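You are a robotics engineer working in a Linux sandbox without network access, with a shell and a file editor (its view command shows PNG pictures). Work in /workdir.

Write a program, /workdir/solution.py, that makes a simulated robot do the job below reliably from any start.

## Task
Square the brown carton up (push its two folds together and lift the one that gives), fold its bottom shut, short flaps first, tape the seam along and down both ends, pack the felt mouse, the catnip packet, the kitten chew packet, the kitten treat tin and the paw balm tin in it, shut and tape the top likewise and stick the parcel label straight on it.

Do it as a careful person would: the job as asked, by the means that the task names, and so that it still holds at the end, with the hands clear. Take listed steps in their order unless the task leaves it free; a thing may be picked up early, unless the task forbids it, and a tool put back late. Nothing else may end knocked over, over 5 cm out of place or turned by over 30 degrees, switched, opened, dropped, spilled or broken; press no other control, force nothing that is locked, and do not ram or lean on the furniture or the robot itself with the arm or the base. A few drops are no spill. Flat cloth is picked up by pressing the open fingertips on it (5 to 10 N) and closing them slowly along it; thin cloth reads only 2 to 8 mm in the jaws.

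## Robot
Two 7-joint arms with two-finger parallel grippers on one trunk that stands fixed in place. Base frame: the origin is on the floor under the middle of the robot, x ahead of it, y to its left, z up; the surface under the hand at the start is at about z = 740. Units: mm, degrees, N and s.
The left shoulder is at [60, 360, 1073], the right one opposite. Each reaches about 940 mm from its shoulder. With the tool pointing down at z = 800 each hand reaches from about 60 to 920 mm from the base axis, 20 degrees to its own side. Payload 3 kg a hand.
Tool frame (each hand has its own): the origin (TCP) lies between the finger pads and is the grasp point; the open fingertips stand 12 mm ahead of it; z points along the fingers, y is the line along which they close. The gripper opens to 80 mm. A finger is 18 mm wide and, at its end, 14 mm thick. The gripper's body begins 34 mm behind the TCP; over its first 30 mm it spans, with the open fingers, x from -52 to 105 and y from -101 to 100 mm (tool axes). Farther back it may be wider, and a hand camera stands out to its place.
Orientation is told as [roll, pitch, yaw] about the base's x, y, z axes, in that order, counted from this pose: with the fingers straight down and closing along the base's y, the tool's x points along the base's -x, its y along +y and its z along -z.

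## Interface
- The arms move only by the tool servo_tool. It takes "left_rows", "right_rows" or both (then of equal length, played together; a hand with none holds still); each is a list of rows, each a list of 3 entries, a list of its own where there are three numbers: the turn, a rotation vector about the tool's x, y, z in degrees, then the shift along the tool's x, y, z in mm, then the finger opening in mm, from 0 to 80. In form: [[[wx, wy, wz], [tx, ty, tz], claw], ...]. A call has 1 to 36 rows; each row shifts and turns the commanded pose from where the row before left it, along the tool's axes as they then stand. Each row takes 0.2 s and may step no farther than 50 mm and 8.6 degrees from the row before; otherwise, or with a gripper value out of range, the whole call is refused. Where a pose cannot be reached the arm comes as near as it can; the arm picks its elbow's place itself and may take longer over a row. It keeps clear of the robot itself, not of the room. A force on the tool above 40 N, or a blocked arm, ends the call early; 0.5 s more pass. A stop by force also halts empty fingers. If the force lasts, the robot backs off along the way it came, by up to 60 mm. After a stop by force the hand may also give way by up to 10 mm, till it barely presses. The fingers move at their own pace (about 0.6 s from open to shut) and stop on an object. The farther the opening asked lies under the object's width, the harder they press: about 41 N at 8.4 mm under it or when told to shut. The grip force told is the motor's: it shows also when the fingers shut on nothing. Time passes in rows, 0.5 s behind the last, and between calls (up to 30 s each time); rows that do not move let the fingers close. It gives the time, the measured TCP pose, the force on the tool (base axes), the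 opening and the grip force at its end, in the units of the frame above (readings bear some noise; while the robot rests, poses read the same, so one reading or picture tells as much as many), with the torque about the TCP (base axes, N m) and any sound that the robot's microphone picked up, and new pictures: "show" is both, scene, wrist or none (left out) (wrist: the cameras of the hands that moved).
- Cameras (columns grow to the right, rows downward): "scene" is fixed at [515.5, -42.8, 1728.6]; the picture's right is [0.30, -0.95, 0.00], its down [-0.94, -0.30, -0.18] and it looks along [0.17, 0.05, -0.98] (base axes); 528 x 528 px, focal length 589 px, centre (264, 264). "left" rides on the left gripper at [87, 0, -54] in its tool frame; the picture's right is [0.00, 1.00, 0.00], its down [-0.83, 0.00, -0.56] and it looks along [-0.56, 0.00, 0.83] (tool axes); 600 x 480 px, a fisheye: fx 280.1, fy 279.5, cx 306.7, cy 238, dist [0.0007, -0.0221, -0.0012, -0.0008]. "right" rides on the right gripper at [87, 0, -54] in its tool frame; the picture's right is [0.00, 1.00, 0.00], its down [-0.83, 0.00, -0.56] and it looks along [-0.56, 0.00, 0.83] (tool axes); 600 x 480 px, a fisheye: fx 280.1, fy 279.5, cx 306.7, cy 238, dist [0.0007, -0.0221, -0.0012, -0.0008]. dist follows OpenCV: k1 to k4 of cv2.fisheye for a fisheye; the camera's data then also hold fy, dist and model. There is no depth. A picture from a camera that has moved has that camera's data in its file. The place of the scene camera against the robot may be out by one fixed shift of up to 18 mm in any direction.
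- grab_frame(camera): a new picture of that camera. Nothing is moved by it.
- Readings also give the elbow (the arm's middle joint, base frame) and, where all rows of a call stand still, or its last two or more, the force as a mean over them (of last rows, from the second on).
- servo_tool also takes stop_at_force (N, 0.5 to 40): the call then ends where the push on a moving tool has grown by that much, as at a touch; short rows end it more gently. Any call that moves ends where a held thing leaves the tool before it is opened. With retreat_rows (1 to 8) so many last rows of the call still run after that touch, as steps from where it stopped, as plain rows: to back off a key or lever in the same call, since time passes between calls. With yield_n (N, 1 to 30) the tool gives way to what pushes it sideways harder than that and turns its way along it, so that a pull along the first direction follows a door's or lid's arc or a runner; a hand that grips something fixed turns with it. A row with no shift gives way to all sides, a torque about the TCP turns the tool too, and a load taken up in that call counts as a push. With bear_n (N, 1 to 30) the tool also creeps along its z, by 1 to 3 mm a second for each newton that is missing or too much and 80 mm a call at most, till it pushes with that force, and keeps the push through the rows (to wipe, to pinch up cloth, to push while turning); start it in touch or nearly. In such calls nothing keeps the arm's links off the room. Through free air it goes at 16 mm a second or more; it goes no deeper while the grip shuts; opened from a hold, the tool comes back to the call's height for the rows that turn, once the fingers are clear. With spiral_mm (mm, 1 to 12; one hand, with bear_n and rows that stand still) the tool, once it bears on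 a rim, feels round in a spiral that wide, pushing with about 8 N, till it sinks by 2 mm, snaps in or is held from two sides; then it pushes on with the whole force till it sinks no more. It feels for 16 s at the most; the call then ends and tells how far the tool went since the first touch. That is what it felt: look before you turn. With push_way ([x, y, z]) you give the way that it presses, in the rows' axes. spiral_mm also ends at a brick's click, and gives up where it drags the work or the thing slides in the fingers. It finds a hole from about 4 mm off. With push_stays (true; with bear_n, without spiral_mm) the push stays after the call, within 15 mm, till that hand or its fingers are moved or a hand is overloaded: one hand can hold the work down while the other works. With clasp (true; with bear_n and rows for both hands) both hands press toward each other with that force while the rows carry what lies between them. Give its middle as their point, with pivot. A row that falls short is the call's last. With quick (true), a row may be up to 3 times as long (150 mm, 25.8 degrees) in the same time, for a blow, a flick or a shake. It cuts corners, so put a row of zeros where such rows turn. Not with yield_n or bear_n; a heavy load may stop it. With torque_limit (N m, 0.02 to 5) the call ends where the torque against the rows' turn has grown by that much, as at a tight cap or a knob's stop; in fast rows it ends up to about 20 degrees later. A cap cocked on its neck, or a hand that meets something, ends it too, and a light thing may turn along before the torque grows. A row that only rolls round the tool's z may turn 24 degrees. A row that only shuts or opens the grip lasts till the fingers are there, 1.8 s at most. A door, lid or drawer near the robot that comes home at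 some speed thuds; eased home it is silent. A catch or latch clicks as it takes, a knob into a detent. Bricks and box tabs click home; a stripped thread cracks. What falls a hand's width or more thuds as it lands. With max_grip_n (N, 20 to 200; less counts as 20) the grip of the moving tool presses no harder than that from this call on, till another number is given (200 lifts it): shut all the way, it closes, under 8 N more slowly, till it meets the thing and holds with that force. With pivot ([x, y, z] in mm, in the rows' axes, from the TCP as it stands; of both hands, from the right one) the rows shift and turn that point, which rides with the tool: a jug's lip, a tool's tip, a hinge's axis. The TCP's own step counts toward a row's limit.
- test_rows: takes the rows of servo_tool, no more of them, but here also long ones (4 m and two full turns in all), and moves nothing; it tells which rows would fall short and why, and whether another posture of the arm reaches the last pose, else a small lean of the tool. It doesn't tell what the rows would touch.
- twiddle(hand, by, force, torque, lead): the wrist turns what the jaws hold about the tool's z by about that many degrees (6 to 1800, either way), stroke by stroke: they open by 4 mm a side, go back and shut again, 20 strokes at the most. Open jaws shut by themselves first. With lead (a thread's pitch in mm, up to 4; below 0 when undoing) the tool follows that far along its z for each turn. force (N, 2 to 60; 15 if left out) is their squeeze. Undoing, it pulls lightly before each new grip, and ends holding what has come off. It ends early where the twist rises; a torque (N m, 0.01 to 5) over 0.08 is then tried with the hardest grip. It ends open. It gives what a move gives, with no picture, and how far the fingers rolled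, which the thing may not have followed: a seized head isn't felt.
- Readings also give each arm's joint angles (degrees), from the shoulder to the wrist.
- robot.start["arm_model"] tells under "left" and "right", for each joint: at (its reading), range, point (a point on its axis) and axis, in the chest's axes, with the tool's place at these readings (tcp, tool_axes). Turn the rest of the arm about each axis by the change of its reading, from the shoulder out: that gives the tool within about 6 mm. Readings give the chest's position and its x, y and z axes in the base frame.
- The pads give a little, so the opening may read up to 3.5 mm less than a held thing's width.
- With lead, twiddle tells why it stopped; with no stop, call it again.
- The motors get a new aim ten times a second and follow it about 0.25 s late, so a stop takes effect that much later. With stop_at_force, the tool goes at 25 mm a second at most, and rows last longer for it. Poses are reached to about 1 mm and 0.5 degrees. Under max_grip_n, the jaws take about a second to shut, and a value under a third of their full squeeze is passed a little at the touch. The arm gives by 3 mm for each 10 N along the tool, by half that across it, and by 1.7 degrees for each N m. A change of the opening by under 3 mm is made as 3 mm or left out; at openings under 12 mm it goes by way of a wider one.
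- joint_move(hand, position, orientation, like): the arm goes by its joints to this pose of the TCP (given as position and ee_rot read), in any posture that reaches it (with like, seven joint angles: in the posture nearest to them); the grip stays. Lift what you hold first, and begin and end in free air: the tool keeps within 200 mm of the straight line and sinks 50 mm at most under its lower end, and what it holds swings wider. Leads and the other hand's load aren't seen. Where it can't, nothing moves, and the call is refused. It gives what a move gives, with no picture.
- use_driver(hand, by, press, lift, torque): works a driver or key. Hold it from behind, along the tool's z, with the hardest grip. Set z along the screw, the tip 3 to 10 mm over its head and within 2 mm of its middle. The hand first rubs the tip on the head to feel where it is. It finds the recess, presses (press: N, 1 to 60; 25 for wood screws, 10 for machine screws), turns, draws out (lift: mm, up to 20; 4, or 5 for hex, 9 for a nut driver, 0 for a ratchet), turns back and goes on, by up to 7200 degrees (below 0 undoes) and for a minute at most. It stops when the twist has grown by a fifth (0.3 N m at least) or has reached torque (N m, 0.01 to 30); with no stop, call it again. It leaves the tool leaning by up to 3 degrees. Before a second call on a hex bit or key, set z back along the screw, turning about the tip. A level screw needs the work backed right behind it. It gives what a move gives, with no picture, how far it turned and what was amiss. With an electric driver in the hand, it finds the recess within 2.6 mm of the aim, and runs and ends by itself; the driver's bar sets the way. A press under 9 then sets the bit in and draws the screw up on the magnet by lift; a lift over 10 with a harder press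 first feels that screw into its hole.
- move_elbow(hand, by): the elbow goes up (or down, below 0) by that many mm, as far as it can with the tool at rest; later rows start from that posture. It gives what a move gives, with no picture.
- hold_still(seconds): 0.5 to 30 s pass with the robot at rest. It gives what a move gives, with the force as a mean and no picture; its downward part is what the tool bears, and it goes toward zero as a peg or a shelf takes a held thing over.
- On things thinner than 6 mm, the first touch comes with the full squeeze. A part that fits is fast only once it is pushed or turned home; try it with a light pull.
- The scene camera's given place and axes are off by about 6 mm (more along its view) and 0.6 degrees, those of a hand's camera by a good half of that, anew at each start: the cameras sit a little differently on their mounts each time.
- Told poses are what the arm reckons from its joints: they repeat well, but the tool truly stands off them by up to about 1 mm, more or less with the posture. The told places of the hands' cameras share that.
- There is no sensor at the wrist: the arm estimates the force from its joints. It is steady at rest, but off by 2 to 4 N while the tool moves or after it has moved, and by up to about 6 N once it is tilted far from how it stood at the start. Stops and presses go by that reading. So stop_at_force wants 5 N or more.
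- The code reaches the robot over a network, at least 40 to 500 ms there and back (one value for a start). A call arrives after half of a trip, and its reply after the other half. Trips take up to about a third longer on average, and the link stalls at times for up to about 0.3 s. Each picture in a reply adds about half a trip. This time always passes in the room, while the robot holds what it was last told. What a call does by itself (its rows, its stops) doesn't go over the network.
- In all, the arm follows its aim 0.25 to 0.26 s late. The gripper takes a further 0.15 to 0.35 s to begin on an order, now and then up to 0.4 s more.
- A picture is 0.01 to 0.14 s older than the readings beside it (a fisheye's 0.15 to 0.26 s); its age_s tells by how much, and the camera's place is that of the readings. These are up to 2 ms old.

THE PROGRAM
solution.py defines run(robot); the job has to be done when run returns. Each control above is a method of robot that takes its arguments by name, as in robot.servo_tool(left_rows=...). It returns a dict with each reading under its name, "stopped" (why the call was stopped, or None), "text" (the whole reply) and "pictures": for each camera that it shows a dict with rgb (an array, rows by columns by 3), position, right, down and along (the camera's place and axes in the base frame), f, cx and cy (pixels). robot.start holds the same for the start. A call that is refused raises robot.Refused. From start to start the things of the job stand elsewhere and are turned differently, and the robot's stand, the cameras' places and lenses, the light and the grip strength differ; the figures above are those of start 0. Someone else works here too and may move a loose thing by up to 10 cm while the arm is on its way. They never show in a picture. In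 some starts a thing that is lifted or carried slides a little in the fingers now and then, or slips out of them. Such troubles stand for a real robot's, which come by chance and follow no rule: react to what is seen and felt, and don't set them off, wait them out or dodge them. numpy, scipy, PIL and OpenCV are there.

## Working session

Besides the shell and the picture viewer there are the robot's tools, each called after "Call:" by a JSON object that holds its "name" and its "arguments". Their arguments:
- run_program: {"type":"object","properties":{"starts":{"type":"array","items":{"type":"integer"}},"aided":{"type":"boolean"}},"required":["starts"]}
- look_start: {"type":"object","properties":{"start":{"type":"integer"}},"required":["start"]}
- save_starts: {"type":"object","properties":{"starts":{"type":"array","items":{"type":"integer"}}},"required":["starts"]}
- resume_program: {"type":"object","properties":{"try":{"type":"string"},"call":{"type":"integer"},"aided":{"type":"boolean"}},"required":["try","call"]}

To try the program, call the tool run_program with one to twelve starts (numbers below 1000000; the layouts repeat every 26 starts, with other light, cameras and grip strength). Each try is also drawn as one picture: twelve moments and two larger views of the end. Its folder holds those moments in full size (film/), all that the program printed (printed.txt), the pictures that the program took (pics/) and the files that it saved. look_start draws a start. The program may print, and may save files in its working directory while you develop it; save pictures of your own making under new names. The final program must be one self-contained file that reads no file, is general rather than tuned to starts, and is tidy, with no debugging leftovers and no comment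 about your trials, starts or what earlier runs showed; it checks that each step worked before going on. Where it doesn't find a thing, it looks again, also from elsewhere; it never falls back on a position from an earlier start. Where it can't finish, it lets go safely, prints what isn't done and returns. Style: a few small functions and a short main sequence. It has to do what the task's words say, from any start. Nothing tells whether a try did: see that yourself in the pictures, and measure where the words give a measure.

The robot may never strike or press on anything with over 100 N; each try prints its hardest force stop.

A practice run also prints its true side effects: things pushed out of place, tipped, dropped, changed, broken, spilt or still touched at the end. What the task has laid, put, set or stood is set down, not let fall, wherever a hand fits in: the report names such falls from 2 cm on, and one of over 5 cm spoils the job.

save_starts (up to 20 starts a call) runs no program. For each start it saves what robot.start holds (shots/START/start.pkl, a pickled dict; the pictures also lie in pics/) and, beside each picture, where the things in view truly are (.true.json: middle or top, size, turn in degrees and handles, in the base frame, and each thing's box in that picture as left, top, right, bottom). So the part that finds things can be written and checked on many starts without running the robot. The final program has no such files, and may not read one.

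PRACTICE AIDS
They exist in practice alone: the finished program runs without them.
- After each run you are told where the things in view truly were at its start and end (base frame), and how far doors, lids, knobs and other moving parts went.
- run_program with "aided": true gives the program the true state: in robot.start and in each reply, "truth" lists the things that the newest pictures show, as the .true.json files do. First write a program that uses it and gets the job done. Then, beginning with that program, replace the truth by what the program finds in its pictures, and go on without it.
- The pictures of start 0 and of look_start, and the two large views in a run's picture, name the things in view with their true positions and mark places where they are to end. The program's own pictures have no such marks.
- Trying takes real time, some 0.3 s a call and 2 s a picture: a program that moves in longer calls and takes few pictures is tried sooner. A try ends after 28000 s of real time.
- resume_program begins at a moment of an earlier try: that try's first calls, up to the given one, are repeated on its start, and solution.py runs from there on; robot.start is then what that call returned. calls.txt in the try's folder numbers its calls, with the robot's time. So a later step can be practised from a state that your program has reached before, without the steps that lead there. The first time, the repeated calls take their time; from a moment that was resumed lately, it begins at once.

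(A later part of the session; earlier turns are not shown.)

```bash
cd /workdir && cat b.sh && cat src/a_base.py && cat src/dev.py
```

```text
cat src/a_base.py src/dev.py $(ls src/[b-y]_*.py) ${1:-src/z_main.py} > solution.py; python3 -c "import ast;ast.parse(open('solution.py').read())"
from collections import namedtuple
from contextlib import suppress
from functools import partial
from types import SimpleNamespace

import cv2
import numpy as np
from scipy.ndimage import gaussian_filter1d
from scipy.spatial.transform import Rotation

# Poses are 4x4 matrices; lengths are in mm, angles in degrees.
X, Y, Z = np.eye(3)
HANDS = ('left', 'right')
TABLE = 740.0


class Trouble(Exception):
    """A step did not work."""


def sin(a):
    return np.sin(np.radians(a))


def cos(a):
    return np.cos(np.radians(a))


def unit(v):
    return np.asarray(v, float) / np.linalg.norm(v)


def frame(point=(0, 0, 0), axes=np.eye(3)):
    pose = np.eye(4)
    pose[:3, :3], pose[:3, 3] = axes, point
    return pose


def shift(x=0.0, y=0.0, z=0.0):
    return frame((x, y, z))


def turn(axis, angle):
    return frame(axes=Rotation.from_rotvec(unit(axis) * angle, degrees=True).as_matrix())


def level(x, y, z, yaw):
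    return shift(x, y, z) @ turn(Z, yaw)


def heading(pose):
    return np.degrees(np.arctan2(pose[1, 0], pose[0, 0]))


def apply(pose, points):
    return np.asarray(points, float) @ pose[:3, :3].T + pose[:3, 3]


def inverse(pose):
    return np.linalg.inv(pose)


def along(base, x=0.0, y=0.0, z=0.0):
    """A shift along the axes of `base`."""
    return frame(base[:3, :3] @ (x, y, z))


def swing(pose):
    return Rotation.from_matrix(pose[:3, :3]).as_rotvec(degrees=True)


def between(a, b, part):
    turned = Rotation.from_rotvec(swing(inverse(a) @ b) * part, degrees=True).as_matrix()
    return frame(a[:3, 3] + (b[:3, 3] - a[:3, 3]) * part, a[:3, :3] @ turned)


def hand(point, pointing=-Z, camera=-X, touch=(0, 0, 0)):
    """The tool pose that puts the tool's own point `touch` at `point`."""
    z = unit(pointing)
    x = unit(camera - z * (z @ camera))
    return frame(point, np.column_stack([x, np.cross(z, x), z])) @ frame(-np.array(touch, float))


TIP, BACK_EDGE = (0, 0, 12), (-9, 0, 12)
DOWN = hand((0, 0, 0))


class Arms:
    """Moves the hands along poses and keeps the newest readings."""

    def __init__(self, robot):
        self.robot, self.last = robot, dict(robot.start)
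        self.claw = {h: min(80.0, self.last[h + '_width']) for h in HANDS}
        self.aim = {h: self.pose(h) for h in HANDS}
        self.camera_offset = {h: np.zeros(3) for h in HANDS}
        self.heard = ''

    def pose(self, h):
        axes = Rotation.from_euler('xyz', self.last[h + '_ee_rot'], degrees=True).as_matrix()
        return frame(self.last[h + '_position'], axes) @ DOWN

    def force(self, h):
        return np.array(self.last[h + '_wrist_force'])

    def width(self, h):
        return self.last[h + '_width']

    def holds(self, h):
        return self.width(h) > self.claw[h] + 1.5

    def call(self, control, **arguments):
        try:
            reply = getattr(self.robot, control)(**arguments)
        except self.robot.Refused as why:
            raise Trouble('the robot refused a move: %s' % why)
        self.last.update(reply)
        self.heard += ''.join(line for line in reply['text'].split('\n') if line.startswith('heard'))
        note(self, reply)  # DEV
        return reply

    def move(self, step=45, angle=8, feel=None, grip=None, **ways):
        """Lead each named hand through its list of poses, or of (pose, opening), in step with the other.

        With `feel` the move ends at a touch of that force, and True tells so."""
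        ways = {h: way if isinstance(way, list) else [way] for h, way in ways.items()}
        track = {h: [(self.aim[h], self.claw[h])] for h in ways}
        for i in range(max(map(len, ways.values()))):
            goal = {h: way[min(i, len(way) - 1)] for h, way in ways.items()}
            goal = {h: g if isinstance(g, tuple) else (g, track[h][-1][1]) for h, g in goal.items()}
            gaps = [inverse(track[h][-1][0]) @ goal[h][0] for h in ways]
            count = int(max(max(np.linalg.norm(g[:3, 3]) / step, np.linalg.norm(swing(g)) / angle) for g in gaps) - 1e-6) + 1
            for h in ways:
                start = track[h][-1][0]
                track[h] += [(between(start, goal[h][0], (k + 1) / count), goal[h][1]) for k in range(count)]
        options = {name: value for name, value in (('stop_at_force', feel), ('max_grip_n', grip)) if value}
        for first in range(0, len(track[next(iter(ways))]) - 1, 36):
            for h in ways:
                part = track[h][first:first + 37]
                gaps = [inverse(a[0]) @ b[0] for a, b in zip(part, part[1:])]
                options[h + '_rows'] = [[swing(g).tolist(), g[:3, 3].tolist(), float(p[1])] for g, p in zip(gaps, part[1:])]
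                self.aim[h], self.claw[h] = part[-1]
            reply = self.call('servo_tool', **options)
            if reply['stopped'] or 'short by' in reply['text']:
                self.aim.update({h: self.pose(h) for h in ways})
                if feel and reply['stopped']:
                    return True
                raise Trouble(reply['stopped'] or 'a pose was out of reach')
        return False

    def go(self, step=45, **ways):
        """Move through free air; there the readings tell where the hands are really aimed."""
        self.move(step, **ways)
        for h in ways:
            self.aim[h] = frame(self.pose(h)[:3, 3], between(self.aim[h], self.pose(h), 0.5)[:3, :3])

    def travel(self, h, pose, opening=None):
        """Go to a pose with the fingers downward, turning the way round that the wrist allows."""
        stop = -55 if h == 'left' else 55
        old, new = [(heading(p) - stop) % 360 + stop for p in (self.aim[h], pose)]
        half = level(*(self.aim[h] + pose)[:3, 3] / 2, (old + new) / 2) @ turn(X, 180)
        way = [half, pose] if abs(new - old) > 150 else [pose]
        self.go(**{h: [(p, self.claw[h] if opening is None else opening) for p in way]})

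    def nudge(self, step=45, **offsets):
        self.move(step, **{h: frame(offset) @ self.aim[h] for h, offset in offsets.items()})

    def touch(self, h, reach, press=0.0):
        """Sink slowly by `reach` at the most, till the hand meets something, and then by `press` more."""
        if not self.move(1.5, feel=5, **{h: shift(z=-reach) @ self.aim[h]}):
            raise Trouble('the hand met nothing where it should have')
        if press:
            self.nudge(2, **{h: -press * Z})

    def jaws(self, h, opening, grip=None):
        """Open or shut a hand, wait for the fingers to come to rest and tell how far apart they are."""
        for _ in range(5):
            before = self.width(h)
            self.move(grip=grip, **{h: (self.aim[h], opening)})
            if abs(self.width(h) - before) < 0.5 or abs(self.width(h) - opening) < 0.7:
                break
        return self.width(h)

    def jump(self, h, pose, posture):
        """Go through free air by the joints, into the posture nearest to the given one."""
        angles = Rotation.from_matrix((pose @ DOWN)[:3, :3]).as_euler('xyz', degrees=True)
        self.call('joint_move', hand=h, position=pose[:3, 3].tolist(), orientation=angles.tolist(), like=list(posture))
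        self.aim[h] = self.pose(h)


import pickle, warnings, sys, traceback, builtins
warnings.simplefilter('ignore')
np.set_printoptions(precision=1, suppress=True, linewidth=200)
COUNT = [0]; SAVED = [0]; QUALITY = [0]; SEEN = {'truth': {}, 'pics': {}, 'poses': {}}
LOG = open('log.txt', 'w')
def print(*a, loud=False):
    builtins.print(*a, file=LOG, flush=True)
    if loud or str(a[0]).startswith(('Not done', 'The parcel')): builtins.print(*a)
def note(a, rep):
    COUNT[0] += 1
    if rep.get('pictures'):
        SEEN['truth'].update({e['name']: e for e in rep.get('truth', [])})
        for h, p in rep['pictures'].items(): SEEN['pics'][h] = dict(p, rgb=cv2.imencode('.png', p['rgb'])[1]); SEEN['poses'][h] = a.pose(h) if h in HANDS else None
    for l in rep.get('text', '').split('\n'):
        if l.strip() and not l.startswith(('clock', 'left_', 'right_', 'chest', 'stops so far', 'left joints', 'right joints', 'hardest press', 'heard: rip', 'taken')) and '.png' not in l and 'as much as was asked' not in l: print('   #%d NOTE' % COUNT[0], l[:200])
def show(a, tag='', hs=HANDS, q=False):
    print(tag, '#%d t=%.0f' % (COUNT[0], a.last['clock']), *['%s%s F%s w%.0f%s' % (h[0], a.pose(h)[:3, 3], a.force(h), a.width(h), ' q%s' % np.round(a.last[h + '_joint angles']).astype(int) if q else '') for h in hs])
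def tbox(T):
    c = T['brown carton']; yaw = (c['yaw'] + 90) % 180 - 90; F = level(*c['centre'], yaw)
    W = {k.split()[2]: apply(inverse(F), e['centre']) for k, e in T.items() if k.endswith('wall')}
    if 'back' in W: sk = np.degrees(np.arcsin(W['back'][0] / 170))
    elif W: w = next(iter(W.values())); sk = np.degrees(np.arcsin((w[0] - np.sign(w[0]) * 111.8) / 85))
    else: sk = 0
    return np.array([*apply(F, (85 * sin(sk), 85 * cos(sk) + 1.8, 0))[:2], yaw, sk])
def tflaps(T):
    return ' '.join('%s%d' % (''.join(w[0] for w in k.split()[2:4]), e['now']) for k, e in sorted(T.items()) if k.endswith('flap') and 'now' in e)
def report(a, name, found):
    T = SEEN['truth']; SAVED[0] += 1; err = ''
    if found is not None and np.ndim(found) == 2: found = np.array(spot(found))
    try:
        if name == 'carton': err = '%s %s' % (found[:4] - tbox(T), tflaps(T))
        elif name == 'lying carton': c = T['brown carton']; err = found[:3] - (*c['centre'][:2], c['yaw'] + 90)
        elif name == 'carton on its end': err = left_flap_tip(on_end_wall(*found), found[3], found[2])[:3, 3] + 43.3 * X - T['brown carton back top flap']['centre']
        elif name == 'tape gun': g = T['blue tape gun']; err = (level(*found[:2], 0, found[2]) @ shift(-141.5, 50.5))[:2, 3] - g['centre'][:2]
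        elif name.startswith('label'): err = found[:2] - T['parcel label']['centre'][:2]
        elif name in T: err = found[:2] - T[name]['centre'][:2]
    except Exception: pass
    print('SEE %d #%d t=%.0f %s %s q%.2f err %s' % (SAVED[0], COUNT[0], a.last['clock'], name, found, QUALITY[0], err))
    pickle.dump(dict(SEEN, tag=name, found=found, offset=a.camera_offset, width={h: a.width(h) for h in HANDS}), open('v%03d_%s.pkl' % (SAVED[0], name.split()[-1]), 'wb'))
    LAST[0] = T; QUALITY[0] = 0
    for k in SEEN: SEEN[k] = {}
LAST = [{}]
def packed(a, box):
    print('   packed', *['%s%s y%d t%d' % (g.name.split()[-2], apply(inverse(box), LAST[0][g.name]['centre']).round(), LAST[0][g.name]['yaw'], LAST[0][g.name].get('tilt', 0)) for g in GOODS if g.name in LAST[0] and LAST[0][g.name]['centre'][1] < 50])
def fail(a, why):
    print('FAILED #%d t=%.0f' % (COUNT[0], a.last['clock']), str(why)[:90], '|', ' < '.join('%s:%d' % (f.name, f.lineno) for f in traceback.extract_tb(why.__traceback__)[:0:-1]), loud=True)
    show(a, 'end', q=True)
    for cam in HANDS + ('scene',): a.call('grab_frame', camera=cam)
    report(a, 'failed', None)
def peek(a, tag, cams=('scene',)):
    for c in cams: a.call('grab_frame', camera=c)
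    T = SEEN['truth']
    if 'brown carton' not in T: return report(a, tag, None)
    box = tbox(T); L = T.get('parcel label')
    print('peek', tag, box, L and (apply(inverse(level(*box[:2], 834.3, box[2])), L['centre']), L['yaw'] - box[2] + 90, L.get('tilt')), *['%s F%s w%.1f' % (h[0], a.force(h), a.width(h)) for h in HANDS], loud=True)
    report(a, tag, None)
```

```bash
cd /workdir && cat src/b_eyes.py
```

```text
# Seeing. A model is a function of a few numbers that gives a thing's edges and the blocks that may hide them.
# A block is a frame with half sizes.
def grid(*sides):
    return np.stack(np.meshgrid(*sides, indexing='ij'), -1).reshape(-1, len(sides))


CORNERS = grid((-1, 1), (-1, 1), (-1, 1))
BLOCK_EDGES = np.array([(a, b) for a in CORNERS for b in CORNERS if (b - a).sum() == np.abs(b - a).sum() == 2])


def solid(*blocks):
    return np.vstack([apply(middle, BLOCK_EDGES * half) for middle, half in blocks]), blocks


def ring(middle, radius):
    points = apply(middle, [(radius * cos(a), radius * sin(a), 0) for a in range(0, 361, 20)])
    return np.stack([points[:-1], points[1:]], 1)


class View:
    """A picture of a hand's fisheye camera, which sits `offset` from its told place (tool axes)."""

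    def __init__(self, picture, tool, offset=np.zeros(3)):
        self.lens, self.tool = picture, tool
        u, _, v = np.linalg.svd([picture['right'], picture['down'], picture['along']])
        self.axes, self.place = u @ v, picture['position'] + tool[:3, :3] @ offset
        self.tone = cv2.GaussianBlur(np.log(np.ascontiguousarray(picture['rgb'], np.float32) + 10), (0, 0), 0.7)

    def project(self, points):
        x, y, z = np.moveaxis((points - self.place) @ self.axes.T, -1, 0)
        radius = np.hypot(x, y) + 1e-9
        angle = np.minimum(np.arctan2(radius, z), 1.6)
        scale = angle * np.polyval([*self.lens['dist'][::-1], 1], angle ** 2) / radius
        return np.stack([self.lens['cx'] + self.lens['f'] * x * scale, self.lens['cy'] + self.lens['fy'] * y * scale], -1)

    def sees(self, points, blocks=()):
        pixels = self.project(points)
        seen = (np.linalg.norm(pixels - (self.lens['cx'], self.lens['cy']), axis=-1) < 285) & (4 < pixels[..., 1]) & (pixels[..., 1] < 405)
        for middle, half in blocks:
            eye = apply(inverse(middle), self.place)
            way = apply(inverse(middle), points) - eye + 1e-9
            near, far = np.sort([(side * (np.array(half) - 0.1) - eye) / way for side in (-1, 1)], axis=0)
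            seen &= ~((near.max(-1) < far.min(-1)) & (near.max(-1) < 1))
        return seen

    def tints(self, points):
        """How red and how blue the points look, against green and against what most of them look like."""
        tone = sample(self.tone, self.project(points))
        tints = tone[..., ::2] - tone[..., 1:2]
        return tints - np.median(tints[self.sees(points)], axis=0)

    def pale(self, points):
        """Whether the points look much paler than the picture as a whole."""
        return np.median(sample(self.tone, self.project(points))[:, 2]) > np.median(self.tone[100:400, 150:450, 2]) + 0.4

    def patches(self, tint, z):
        """The patches of a colour at a height over the table, largest first: x, y, direction, length and width."""
        points = grid(range(440, 920, 2), range(-640, 520, 2), (z,)).reshape(240, -1, 3)
        tints = self.tints(points)
        mask = np.uint8(((tint[0] < tints) & (tints < tint[1])).all(-1) & self.sees(points))
        for step, size in ((cv2.MORPH_CLOSE, 9), (cv2.MORPH_OPEN, 7)):
            mask = cv2.morphologyEx(mask, step, cv2.getStructuringElement(cv2.MORPH_ELLIPSE, (size, size)))
        found = []
        for outline in sorted(cv2.findContours(mask, cv2.RETR_EXTERNAL, cv2.CHAIN_APPROX_NONE)[0], key=cv2.contourArea, reverse=True):
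            (column, row), (across, down), angle = cv2.minAreaRect(outline)
            found.append((440 + 2 * row, 2 * column - 640, 90 * (across > down) - angle, 2 * max(across, down), 2 * min(across, down)))
        return found


def sample(image, pixels):
    rows = pixels.astype(np.float32).reshape(len(pixels), -1, 2)
    return cv2.remap(image, rows, None, cv2.INTER_LINEAR, borderMode=cv2.BORDER_REPLICATE).reshape(*pixels.shape[:-1], 3)


def edge_profiles(views, model, numbers, spread, reach=60):
    """For each visible piece of the model's edges: how strong an edge the picture has at each distance beside it,
    and by how many pixels the piece moves for a change of each number by its spread."""
    edges, blocks = model(*numbers)
    counts = np.round(np.linalg.norm(edges[:, 1] - edges[:, 0], axis=1) / 15 + 0.15).astype(int)
    which = np.repeat(range(len(edges)), counts)
    parts = (np.concatenate([np.arange(n) for n in counts])[:, None] + np.linspace(0.1, 0.9, 5)) / counts[which, None]

    def pieces(edges):
        return edges[which, :1] + parts[..., None] * (edges[which, 1:] - edges[which, :1])

    points, moved = pieces(edges), np.array([pieces(model(*numbers + step)[0])[:, 2] for step in np.diag(spread) / 20])
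    profiles, slopes = [np.zeros((0, 2 * reach + 1))], [np.zeros((0, len(numbers)))]
    for view in views:
        pixels = view.project(points)
        run = pixels[:, -1] - pixels[:, 0]
        length = np.linalg.norm(run, axis=1)
        seen = view.sees(points[:, 2], blocks) & (length > 4)
        if seen.any():
            normal = run[seen, ::-1] * (1, -1) / length[seen, None]
            strips = sample(view.tone, pixels[seen, :, None] + np.arange(-reach - 1, reach + 2)[:, None] * normal[:, None, None]).mean(1)
            contrast = np.linalg.norm(strips[:, 2:] - strips[:, :-2], axis=2)
            profiles.append(contrast / (contrast + 0.12))
            slopes.append(20 * np.einsum('kpi,pi->pk', view.project(moved[:, seen]) - pixels[seen, 2], normal))
    return np.vstack(profiles), np.vstack(slopes)


def fit(views, model, guess, spread, scales=(1, 0.5, 0.25, 0.1)):
    """The numbers near `guess` at which the model's edges lie best on those in the pictures, and how well they do."""
    numbers, spread, chance = np.array(guess, float), np.array(spread, float), np.random.default_rng(0)
    for scale in scales:
        profiles, slopes = edge_profiles(views, model, numbers, spread)
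        if len(profiles) < 4:
            return numbers, 0.0
        rows, reach = np.arange(len(profiles)) * profiles.shape[1], profiles.shape[1] // 2
        profiles -= gaussian_filter1d(profiles, 6)
        middle, width = np.zeros(len(numbers)), np.full(len(numbers), float(scale))
        for _ in range(8):
            soft = gaussian_filter1d(profiles, np.clip(np.median(np.linalg.norm(slopes * width, axis=1)) / 4, 0.5, 2.5))
            steps = middle + width * chance.normal(size=(1000, len(numbers)))
            places = np.clip(np.rint(steps @ slopes.T).astype(int), -reach, reach) + reach + rows
            scores = soft.take(places).mean(1) - 0.002 * (((numbers - guess) / spread + steps) ** 2).sum(1)
            best = steps[np.argsort(-scores)[:30]]
            middle, width = best.mean(0), 0.2 * width + 0.9 * best.std(0)
        numbers = numbers + middle * spread
    return numbers, scores.max()


def best_fit(views, model, guesses, spread):
    rough = max((fit(views, model, guess, spread, (1, 0.4)) for guess in guesses), key=lambda found: found[1])
    return fit(views, model, rough[0], np.array(spread) / 3)


def around(guess, offsets):
    return guess + np.pad(offsets, ((0, 0), (0, len(guess) - 3)))


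def locate(views, model, guesses, spread, sure):
    """Fit a model whose first numbers are x, y and yaw; unless it surely is near a guess, search all round."""
    def search(offsets, spread):
        return best_fit(views, model, np.vstack([around(guess, offsets) for guess in guesses]), spread)

    found = search(np.vstack([CORNERS[[0, 3, 5, 6]], [0, 0, 0]]) * spread[:3], spread)
    if found[1] < sure:
        steps = range(-90, 91, 45)
        wide = search(grid(steps, steps, (-16, 0, 16)), (20, 20, 7, *spread[3:]))
        print('   wide search', found, wide)  # DEV
        found = max(found, wide, key=lambda found: found[1])
    QUALITY[0] = found[1]  # DEV
    return found[0] if found[1] > 0.7 * sure else None


def look(arms, h):
    return View(arms.call('grab_frame', camera=h)['pictures'][h], arms.pose(h), arms.camera_offset[h])


def find(arms, name, finder, free, busy=()):
    """What `finder` makes of the hands' views; if it finds nothing, the free hands look again from elsewhere."""
    home = {h: arms.aim[h] for h in free}
    for offset in ((0, 0, 0), (-30, 0, 40), (30, 0, 70)):
        if any(offset):
            arms.go(**{h: frame(offset) @ home[h] for h in free})
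        found = finder([look(arms, h) for h in free + busy])
        report(arms, name, found)  # DEV
        if found is not None:
            if any(offset):
                arms.go(**home)
            return found
    raise Trouble('the %s cannot be found' % name)


def home_in(thing, hover, see):
    """Hover at a thing until a look from there finds it unmoved."""
    for _ in range(4):
        hover(thing)
        before, thing = thing, see(thing)
        if np.linalg.norm((thing - before)[:3, 3]) < 12:
            return thing
    raise Trouble('a thing does not stay where it is')


def calibrate(arms, h):
    """Tell where a camera really sits from where it sees the dark pads of its open jaws."""
    corners = [(9, 40.5, 8.6), (9, 49, 8.6), (9, 49, 1.5), (9, 49, -5.6), (0.5, 49, -5.6), (-7, 49, -5.6)]
    edges = np.array([np.array(pair) * (1, side, 1) for pair in zip(corners, corners[1:]) for side in (1, -1)])
    picture = arms.call('grab_frame', camera=h)['pictures'][h]
    return best_fit([View(picture, arms.pose(h))], lambda *offset: (apply(arms.pose(h), edges - offset), ()), 4 * CORNERS, (4, 4, 4))
```

```bash
cd /workdir && cat src/c_carton.py
```

```text
# The carton. A standing carton's frame lies in the middle of its upper opening, level with the long flaps' creases.
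# Its flaps come in the order near, far, right, left, and their angles count inward.
CARD, FLAP, HALF_L, HALF_W, DEEP = 3.6, 86.5, 111.8, 86.8, 91.0
RIM_BOTTOM_UP, RIM_UPRIGHT = 916.5, 832.5
OPEN, SHUT = (0, 0, 0, -30), (90, 90, 90, 90)
PART_SHUT = ((55, 0, 0, -30), (55, 55, 0, -30), (87, 84, 42, -30), (88, 88, 52, 50))
PLACE = level(581, -115, 0, -18)
POSTURE = {'down': (0, 10, 0, 110, 0, 60, 0), 'left ahead': (78, 38, -23, 113, -111, 64, 68),
           'right across': (-3, 22, 17, 114, 80, 75, 54), 'left clasp': (10, 40, 5, 110, 85, 85, -143),
           'right clasp': (0, 25, 0, 145, 100, 75, -165), 'left upright': (70, 30, -12, 125, -115, 75, -12),
           'left label': (-60, 25, 65, 150, -135, 27, 25)}
Carton = namedtuple('Carton', 'frame skew flaps')
Tube = namedtuple('Tube', 'wall rise')


def left_wall(skew):
    return shift(85 * sin(skew), 85 * cos(skew))


def carton_model(box, skew, upper=(0, 0, 0, 0), lower=0):
    walls = (shift(-110) @ turn(Z, -90 - skew), shift(110) @ turn(Z, 90 - skew), inverse(left_wall(skew)), left_wall(skew) @ turn(Z, 180))
    blocks = []
    for wall, half, high, angle in zip(walls, (85, 85, 110, 110), (41.5, 41.5, 45.5, 45.5), upper):
        middle = box @ wall @ shift(0, -CARD / 2, -DEEP / 2)
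        blocks.append((middle, (half, CARD / 2, high)))
        for end, bend in ((1, angle), (-1, 180 - lower)):
            blocks.append((middle @ shift(z=end * high) @ turn(X, -bend) @ shift(z=FLAP / 2), (half - 2.5, CARD / 2, FLAP / 2)))
    return solid(*blocks)


def on_long_wall(x, y, yaw, skew):
    """The frame of the carton that lies on a long wall, whose middle is at x, y."""
    return level(x, y, TABLE + CARD, yaw) @ frame(axes=np.column_stack([-Y, Z, -X])) @ left_wall(skew) @ shift(z=DEEP / 2)


def on_end_wall(x, y, yaw, skew):
    return level(x, y, TABLE + 110 + CARD, yaw) @ turn(Y, -90) @ turn(Z, skew)


def tube_model(x, y, yaw, skew):
    return carton_model(on_long_wall(x, y, yaw, skew), skew)


def left_flap_tip(box, skew, yaw):
    return level(*apply(box @ left_wall(skew), (0, CARD / 2, FLAP)), yaw)


def spot(pose):
    return (*pose[:2, 3], heading(pose))


def see_tube(arms, near=None):
    """The lying carton: the frame of its lower long wall and the angle by which its short walls have risen."""
    def finder(views):
        found = (None, 0)
        if near:
            guesses = around((*spot(near.wall), 90 - near.rise), CORNERS * (6, 6, 2))
            found = best_fit(views, tube_model, guesses, (8, 8, 3, min(7, near.rise / 4)))
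        for rise in (2, 10, 22, 38, 55, 72):
            if found[1] < 0.14:
                guesses = grid(range(560, 840, 50), range(-200, 130, 50), (-20, -2, 16, 34), (90 - rise,))
                found = max(found, best_fit(views, tube_model, guesses, (22, 22, 7, min(7, rise / 4))), key=lambda found: found[1])
                print('   tube search', rise, found)  # DEV
        QUALITY[0] = found[1]  # DEV
        return found[0] if found[1] > 0.12 else None

    x, y, yaw, skew = find(arms, 'lying carton', finder, HANDS)
    return Tube(level(x, y, TABLE, yaw), 90 - skew)


def see_box(arms, box, flaps, free, busy=(), skew=None):
    """The standing carton, which is thought to be near `box`, with its flaps as in `flaps` or in one of its rows."""
    upright = box[2, 3] < RIM_BOTTOM_UP - 1

    def model(x, y, yaw, skew, *flaps):
        return carton_model(level(x, y, box[2, 3], yaw), skew, flaps, 90 * upright)

    guesses = [(*spot(box), (-2 if upright else 2) if skew is None else skew, *row) for row in np.atleast_2d(flaps)]
    spread = (8, 8, 3, 1.5 if skew is None else 4) + (2 if flaps is SHUT else 7,) * 4
    found = find(arms, 'carton', lambda views: locate(views, model, guesses, spread, 0.13), free, busy)
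    return Carton(level(*found[:2], box[2, 3], found[2]), found[3], found[4:])


def confirm_box(arms, box, flaps, free):
    """A look from a poorer place only counts if the carton has clearly moved."""
    seen = see_box(arms, box, flaps, free).frame
    return seen if np.linalg.norm((seen - box)[:2, 3]) > 7 or abs(heading(seen) - heading(box)) > 4 else box


def lack_of_room(tube, work):
    """How far the lying carton must go to the left, for the fingers to fit in beside the tape gun's and the goods' boards."""
    left = -152 - apply(inverse(work.label) @ tube.wall, grid((-39, 39), (110,), (0,)))[:, 1].max()
    right = apply(inverse(work.gun) @ tube.wall, grid((-39, 39), (-110 - 170 * cos(tube.rise),), (0,)))[:, 1].min() - 131
    aside = np.sign(left - right) * min(abs(left - right) / 2, 32 - min(left, right))
    print('   room %.0f %.0f %.0f' % (left, right, aside))  # DEV
    return 0 if min(left, right) > 25 or abs(aside) < 4 else aside


def draw_aside(arms, tube, aside):
    rise = max(0, tube.rise - 2)
    press = tube.wall @ hand((0, 110 - 170 * cos(rise), 2 * CARD + 170 * sin(rise)), -Z, Y, TIP)
    arms.go(right=hand((680, -330, 1020), -Z, -Y))
    arms.go(left=[(shift(z=z) @ press, 50) for z in (130, 20)])
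    arms.touch('left', 45, 3)
    arms.nudge(3, left=(aside + 4 * np.sign(aside)) * Y)
    arms.nudge(left=130 * Z)


def fold_fingers(wall, left, right, squeeze, lean_left, lean_right):
    """The hands at the two folds, which have risen by the angles `left` and `right` about the crease between them."""
    crease, poses = wall @ shift(0, -110, CARD), {}
    for h, side, length, rise, lean, tip in (('left', 1, 220, left, lean_left, 10.6), ('right', -1, 170, right, lean_right, 9.6)):
        fold = length * (side * Y * cos(rise) + Z * sin(rise)) - side * squeeze * Y
        poses[h] = crease @ hand(fold, -Z * cos(lean) - side * Y * sin(lean), side * Y, (-9 - CARD * sin(max(left, right)), 0, tip))
    return poses


def first_touch(tube, squeeze):
    """The numbers for the fingers on the carton as it lies. The left ones lean out, so that they push at the crease itself."""
    return 0, max(0, tube.rise - 2), squeeze, max(4, tube.rise - 44), min(0, tube.rise - 17)


def reach_folds(arms, tube, work):
    """Hover over the carton's folds, once there is room at both."""
    for _ in range(6):
        aside = lack_of_room(tube, work)
        if aside:
            draw_aside(arms, tube, aside)
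        expected = Tube(shift(y=aside) @ tube.wall, tube.rise)
        arms.go(**{h: (shift(z=130) @ pose, 50) for h, pose in fold_fingers(expected.wall, *first_touch(tube, -8)).items()})
        tube = see_tube(arms, expected)
        if np.linalg.norm((tube.wall - expected.wall)[:3, 3]) < 12 and not lack_of_room(tube, work):
            return tube
    raise Trouble("the fingers find no room at the carton's folds")


def seat_fingers(arms, h, tube):
    """Feel a hand down into the gap beside its fold."""
    for gap in (4, 1.5, 7, -1):
        pose = fold_fingers(tube.wall, *first_touch(tube, -gap))[h]
        arms.go(15, **{h: shift(z=15) @ pose})
        arms.move(1.5, feel=6, **{h: pose})
        show(arms, 'seat %.1f' % gap, (h,))  # DEV
        if (arms.pose(h) - pose)[2, 3] < 2:
            return
    raise Trouble("the fingers do not get down beside the carton's fold")


def bend_creases(arms, tube, goal):
    """Push the two folds together, lift the one that gives and bend the creases past square, as they spring back."""
    arms.go(25, **{h: shift(z=50) @ pose for h, pose in fold_fingers(tube.wall, *first_touch(tube, -4)).items()})
    for h in HANDS:
        seat_fingers(arms, h, tube)
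    # Each key holds its rows, how far the carton has been drawn to its goal, and the numbers for the fingers.
    keys = ((0, 0, 0, 0, -2, 4, -15), (7, 0, 0, 0, 11, 4, -15), (10, 0, 0, 4, 12, 4, -10), (6, 0, 0, 10, 10, 4, -3), (7, 0, 0, 20, 8, 4, 0),
            (8, 0.4, 2, 35, 7, 4, 0), (10, 1, 2, 50, 4, 5, 0), (10, 1, 25, 60, 2, 15, 5), (12, 1, 58, 62, 1, 18, 15), (8, 1, 66, 72, 1, 28, 24),
            (3, 1, 66, 72, 1, 28, 24), (8, 1, 58, 62, 0, 18, 15), (8, 1, 32, 74, 0, 30, 15), (8, 1, 12, 86, 0, 36, 15))
    states = np.vstack([np.linspace(a[1:], b[1:], b[0] + 1)[1:] for a, b in zip(keys, keys[1:])])
    poses = [fold_fingers(between(tube.wall, goal, state[0]), *np.maximum(state[1:], first_touch(tube, -2))) for state in states]
    arms.move(**{h: [pose[h] for pose in poses] for h in HANDS})
    arms.nudge(2, left=12 * Y + 4 * Z, right=2 * Z - 3 * Y)
    arms.nudge(left=20 * Y + 120 * Z)
    arms.nudge(4, right=5 * Z - 40 * Y)
    arms.nudge(right=120 * Z - 100 * Y)


def square_up(arms, work):
    arms.go(left=hand((680, 130, 1020), -Z, Y), right=hand((680, -200, 1020), -Z, -Y))
    work.tube = see_tube(arms)
    if work.tube.rise < 60:
        goal = level(660, min(-105, work.label[1, 3] - 395), TABLE, 0)
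        bend_creases(arms, reach_folds(arms, work.tube, work), goal)
        arms.go(left=(hand((600, 40, 1060)), 80), right=(hand((640, -340, 1060)), 80))
        work.tube = see_tube(arms, Tube(goal, 73))
    if work.tube.rise < 60:
        raise Trouble('the carton does not stay square')


def pinch_flap(arms, grip, posture, approach, squeeze):
    arms.jump('left', frame(approach) @ grip, POSTURE[posture])
    arms.go(left=[(shift(-75, 0, approach[2] / 3) @ grip, 70), shift(-60) @ grip])
    arms.move(15, left=grip)
    if not 1 < arms.jaws('left', 0, grip=squeeze) < 7:
        raise Trouble('the flap is not in the fingers')


def stand_on_end(arms, grip, rim, camera, skew):
    """Tip the carton up by the pinched flap and set it down at its place."""
    way = []
    for part in np.linspace(0, 1, 16)[1:]:
        height = TABLE + (rim + 63.5 - TABLE) * sin(90 * part) + (grip[2, 3] - TABLE) * cos(90 * part) + min(130 * part, 25)
        way.append(shift(*grip[:2, 3] + part * ((650, -40) - grip[:2, 3]), height) @ turn(Y, 90 * part) @ frame(axes=grip[:3, :3]))
    arms.move(left=way)
    show(arms, 'up', q=True)  # DEV
    goal = PLACE @ turn(Z, 0.4 * (skew - np.clip(skew, -2.3, 2.3))) @ shift(z=rim)
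    held = goal @ left_wall(skew) @ hand((0, CARD / 2, 72), -Z, camera)
    arms.move(angle=7, left=shift(z=28) @ held, right=(goal @ hand((30, -240, 200), -Z, -Y), 0))
    for _ in range(3):
        arms.move(10, left=held)
        arms.touch('left', 25)
        carton = see_box(arms, goal, (0, 0, 0, 0), ('right',), ('left',), skew)
        error = goal @ inverse(carton.frame)
        if np.linalg.norm((goal - carton.frame)[:2, 3]) < 6 and abs(heading(error)) < 1.5:
            break
        arms.nudge(5, left=14 * Z)
        held = error @ arms.aim['left']
    return carton


def splay_flap(arms, carton):
    """Bend the pinched left flap outward, while the right hand holds the carton down."""
    crease = carton.frame @ left_wall(carton.skew) @ shift(y=CARD / 2)
    steady = carton.frame @ inverse(left_wall(carton.skew)) @ hand((25, -CARD / 2, FLAP), -Z, -Y, TIP)
    pinched = inverse(crease) @ arms.aim['left']
    arms.go(right=[shift(z=z) @ steady for z in (70, 10)])
    arms.touch('right', 20, 2)
    show(arms, 'down %s' % pinched[:3, 3])  # DEV
    arms.move(left=[crease @ turn(X, -bend) @ pinched for bend in (*np.linspace(0, 65, 13), 65, *np.linspace(65, 35, 5))])
    arms.jaws('left', 30)
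    arms.move(left=arms.aim['left'] @ shift(z=-70))
    arms.go(right=[shift(z=50) @ steady, crease @ hand((15, -420, 190), -Z, -Y)])
    return carton._replace(flaps=OPEN)


def stand_bottom_up(arms, work):
    """Take the lying carton by its upper flap and stand it on its top flaps."""
    arms.go(left=(hand((600, 40, 1060)), 80), right=(hand((640, -340, 1060)), 80))
    wall, rise = see_tube(arms, work.tube)
    grip = left_flap_tip(on_long_wall(*spot(wall), 90 - rise), 90 - rise, heading(wall)) @ hand((25, 0, 0), X, Y)
    pinch_flap(arms, grip, 'left ahead', (-50, 60, 110), 40)
    carton = stand_on_end(arms, grip, RIM_BOTTOM_UP, -X, 91 - rise)
    work.carton = splay_flap(arms, carton)


def lay_on_end_wall(arms, work):
    """Clasp the bottom-up carton between the hands and lay it on its far wall, with its opening toward the robot."""
    def clasp(part, gap=0.0, rise=0.0):
        angle = 90 * part
        height = TABLE + 175.6 * sin(angle) + 158 * cos(angle) + min(150 * part, 12, 150 - 150 * part) + rise
        middle = level(*(start[:2, 3] + part * ((715, -120) - start[:2, 3])), height, heading(start) * (1 - part)) @ turn(Y, angle)
        return {h: middle @ hand(side * (HALF_W + CARD / 2 + gap) * Y, -side * Y, -Z, TIP) for h, side in zip(HANDS, (1, -1))}

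    arms.travel('left', work.carton.frame @ hand((0, 250, 170), -Z, Y))
    arms.travel('right', work.carton.frame @ hand((100, -200, 170), -Z, -Y))
    start = confirm_box(arms, work.carton.frame, SHUT, HANDS) @ shift(-62, 0, -18.5)
    for h, opening in zip(HANDS, (0, 50)):
        arms.jump(h, clasp(0, 60, 170)[h], POSTURE[h + ' clasp'])
        arms.go(**{h: (clasp(0, 40, 60)[h], opening)})
    arms.go(**clasp(0, 12))
    arms.move(3, **clasp(0, -5))
    show(arms, 'clasp')  # DEV
    poses = [clasp(0, -5, 4)] + [clasp(part, -5, 4) for part in np.linspace(0, 1, 21)[1:]]
    arms.move(15, **{h: [pose[h] for pose in poses] for h in HANDS})
    arms.move(2, **clasp(1, -5, -2))
    show(arms, 'down')  # DEV
    arms.move(3, **clasp(1, 10, -2))
    arms.go(**{h: [clasp(1, 50, 20)[h], clasp(1, 70, 200)[h]] for h in HANDS})
    arms.jump('right', hand((680, -400, 1100)), POSTURE['down'])


def stand_upright(arms, work):
    """Take the lying carton by its left flap and stand it on its bottom."""
    def model(x, y, yaw, skew):
        return carton_model(on_end_wall(x, y, yaw, skew), skew, lower=90)

    arms.go(left=hand((560, 50, 1120)))
    x, y, yaw, skew = find(arms, 'carton on its end', lambda views: locate(views, model, [(643, -119, 0, -2)], (10, 8, 3, 1.5), 0.16), ('left',))
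    grip = left_flap_tip(on_end_wall(x, y, yaw, skew), skew, yaw) @ hand((25, 0, 0), X, Z)
    pinch_flap(arms, grip, 'left upright', (-90, 40, 170), 200)
    work.carton = splay_flap(arms, stand_on_end(arms, grip, RIM_UPRIGHT, X, -2.3))


def flap_edge(crease, inward, angle, reach=FLAP):
    """A point on the outer face of a flap that is folded in by `angle`."""
    return crease + reach * (Z * cos(angle) + inward * sin(angle)) + CARD / 2 * (Z * sin(angle) - inward * cos(angle))


def press_and_roll(first, last):
    """Pairs of flap angle and depth of pressing: the pads bear on the flap's edge and take it over by friction."""
    first = first * (abs(first) > 5)
    angles = [a for a in (3, 6, 10, 15, 21, 28, 35, 45, 55, 65, 75, 85, 95, 104, 112) if first < a <= last]
    depths = np.interp([first] + angles, (0, 14, 30, 50), (5, 4.5, 2, 0.5))
    return [(first, depths[0] - short) for short in (25, 13, 7, 4, 2, 0)] + list(zip(angles, depths[1:]))


def fold_short_flap(arms, h, carton):
    """The left hand takes the near flap, the right hand the far one."""
    end, camera = (-1, Y) if h == 'left' else (1, Y * cos(32) - X * sin(32))

    def fingers(angle, depth):
        point = flap_edge(end * HALF_L * X - 4 * Z, -end * X, angle, FLAP - depth) + 3 * end * X
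        return box @ hand(point + Z * 15 * np.tan(np.radians(max(0, angle - 90))), -Z, camera, TIP)

    arms.travel(h, carton.frame @ hand((30 * end, 5 - 5 * end, 160), -Z, camera), 0)
    box, skew, flaps = see_box(arms, carton.frame, carton.flaps, (h,), skew=carton.skew)
    start = flaps[HANDS.index(h)]
    if start < 42:
        keys = press_and_roll(start, 112)
        arms.go(**{h: fingers(keys[0][0], -35)})
        arms.move(**{h: [fingers(*key) for key in keys] + [fingers(112, 0.5)] * 2
                     + [fingers(angle, 0) for angle in (95, 78, 62)] + [shift(z=z) @ fingers(55, 0) for z in (5, 40, 75)]})
        flaps[HANDS.index(h)] = 55
    arms.go(**{h: box @ (hand((-60, 300, 180), -Z, Y) if h == 'left' else hand((45, -200, 200)))})
    return Carton(box, None, flaps)


def fold_right_flap(arms, box, start):
    """The left hand holds both short flaps down till the right long flap has come over them."""
    def on_edge(angle, depth):
        dip = max(0, angle - 35)
        point = flap_edge(45 * X - HALF_W * Y, Y, angle, FLAP - depth)
        return box @ hand(point, Y * cos(dip) - Z * sin(dip), Z, (-9, 0, 0))

    hold, keys = box @ hand((0, 14, -4.2), -Z, Y, TIP), press_and_roll(start, 35)
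    arms.go(left=(shift(z=80) @ hold, 80), right=(on_edge(keys[0][0], -40), 0))
    arms.move(left=[(shift(z=z) @ hold, np.interp(z, (0, 12, 40), (62, 64, 80))) for z in np.linspace(72, 0, 10)])
    arms.move(right=[on_edge(*key) for key in keys])
    arms.move(left=[hold @ shift(out, 0, -up) for up, out in ((10, 0), (25, 3), (45, 8), (70, 15), (100, 25), (130, 40))])
    arms.move(left=box @ hand((-75, 100, 170)), right=[on_edge(48, 0.5)])
    arms.move(right=[on_edge(angle, 0.5) for angle in (56, 64, 72, 80, 80, 80)]
              + [on_edge(angle, -1) for angle in (72, 64, 56, 48, 40)] + [on_edge(30, -12), on_edge(15, -20)])


def shut_long_flaps(arms, carton):
    """The right hand lays its flap down; the left one brings the other over and stays, holding the seam."""
    def on_face(angle):
        return box @ hand(flap_edge(90 * X - HALF_W * Y, Y, angle, 55), Y * sin(35) - Z * cos(35), Z, BACK_EDGE)

    def astride(angle):
        crease = HALF_W * Y - 82 * X
        point = flap_edge(crease, -Y, angle, 62) if angle > 0 else crease + 62 * Z + (CARD / 2 - FLAP * sin(angle)) * Y
        return box @ hand(point - 25 * Y, -Z, -X, TIP)

    box = carton.frame
    arms.move(right=[along(box, 0, -25, 25) @ on_face(35)] + [on_face(a) for a in (25, 35, 45, 55, 65, 75, 83, 88, 91, 94)])
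    box = see_box(arms, box, (90, 90, 89, carton.flaps[3]), ('left',)).frame
    arms.go(left=(shift(z=45) @ astride(-45), 50))
    arms.move(15, left=[astride(angle) for angle in np.linspace(-45, 90, 19)])
    arms.nudge(2, left=-4 * Z)
    show(arms, 'shut')  # DEV
    arms.move(right=[along(box, 0, -out, up) @ on_face(94) for out, up in ((20, 40), (150, 140))])
    arms.go(right=box @ hand((170, -30, 120)))
    box, _, flaps = see_box(arms, box, (SHUT, (90, 90, 55, 88), (90, 90, 88, 50), (90, 90, 55, -30)), ('right',), ('left',))
    if min(flaps[2:]) < 75:
        raise Trouble('the long flaps are not held shut')
    return box


def shut_flaps(arms, carton):
    """Fold in the flaps that are still open, the short ones first."""
    for h in HANDS:
        carton = fold_short_flap(arms, h, carton)
    arms.jump('right', carton.frame @ hand((45, -230, 160), Y, Z), POSTURE['right across'])
    arms.go(left=(carton.frame @ hand((0, 14, 150), -Z, Y), 80))
    carton = see_box(arms, carton.frame, carton.flaps, ('left',))
    if carton.flaps[2] < 25:
        if min(carton.flaps[:2]) < 42:
            raise Trouble('a short flap does not stay folded')
        fold_right_flap(arms, carton.frame, carton.flaps[2])
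        carton = see_box(arms, carton.frame, (87, 84, 38, carton.flaps[3]), ('left',))
    else:
        arms.go(left=carton.frame @ hand((-75, 100, 170)))
    if carton.flaps[2] < 25:
        raise Trouble('a long flap does not stay folded')
    return shut_long_flaps(arms, carton)


def slide_to_place(arms, box):
    """The hand that holds the seam down draws the carton to where the other can reach both its ends with the tape gun."""
    for _ in range(3):
        way = apply(PLACE, -250 * X) - apply(box, -250 * X)
        way = way * (1, 0.7, 0)
        if np.linalg.norm(way) < 7:
            break
        arms.nudge(4, left=way)
        box = see_box(arms, frame(way) @ box, SHUT, ('right',), ('left',)).frame
    return box
```

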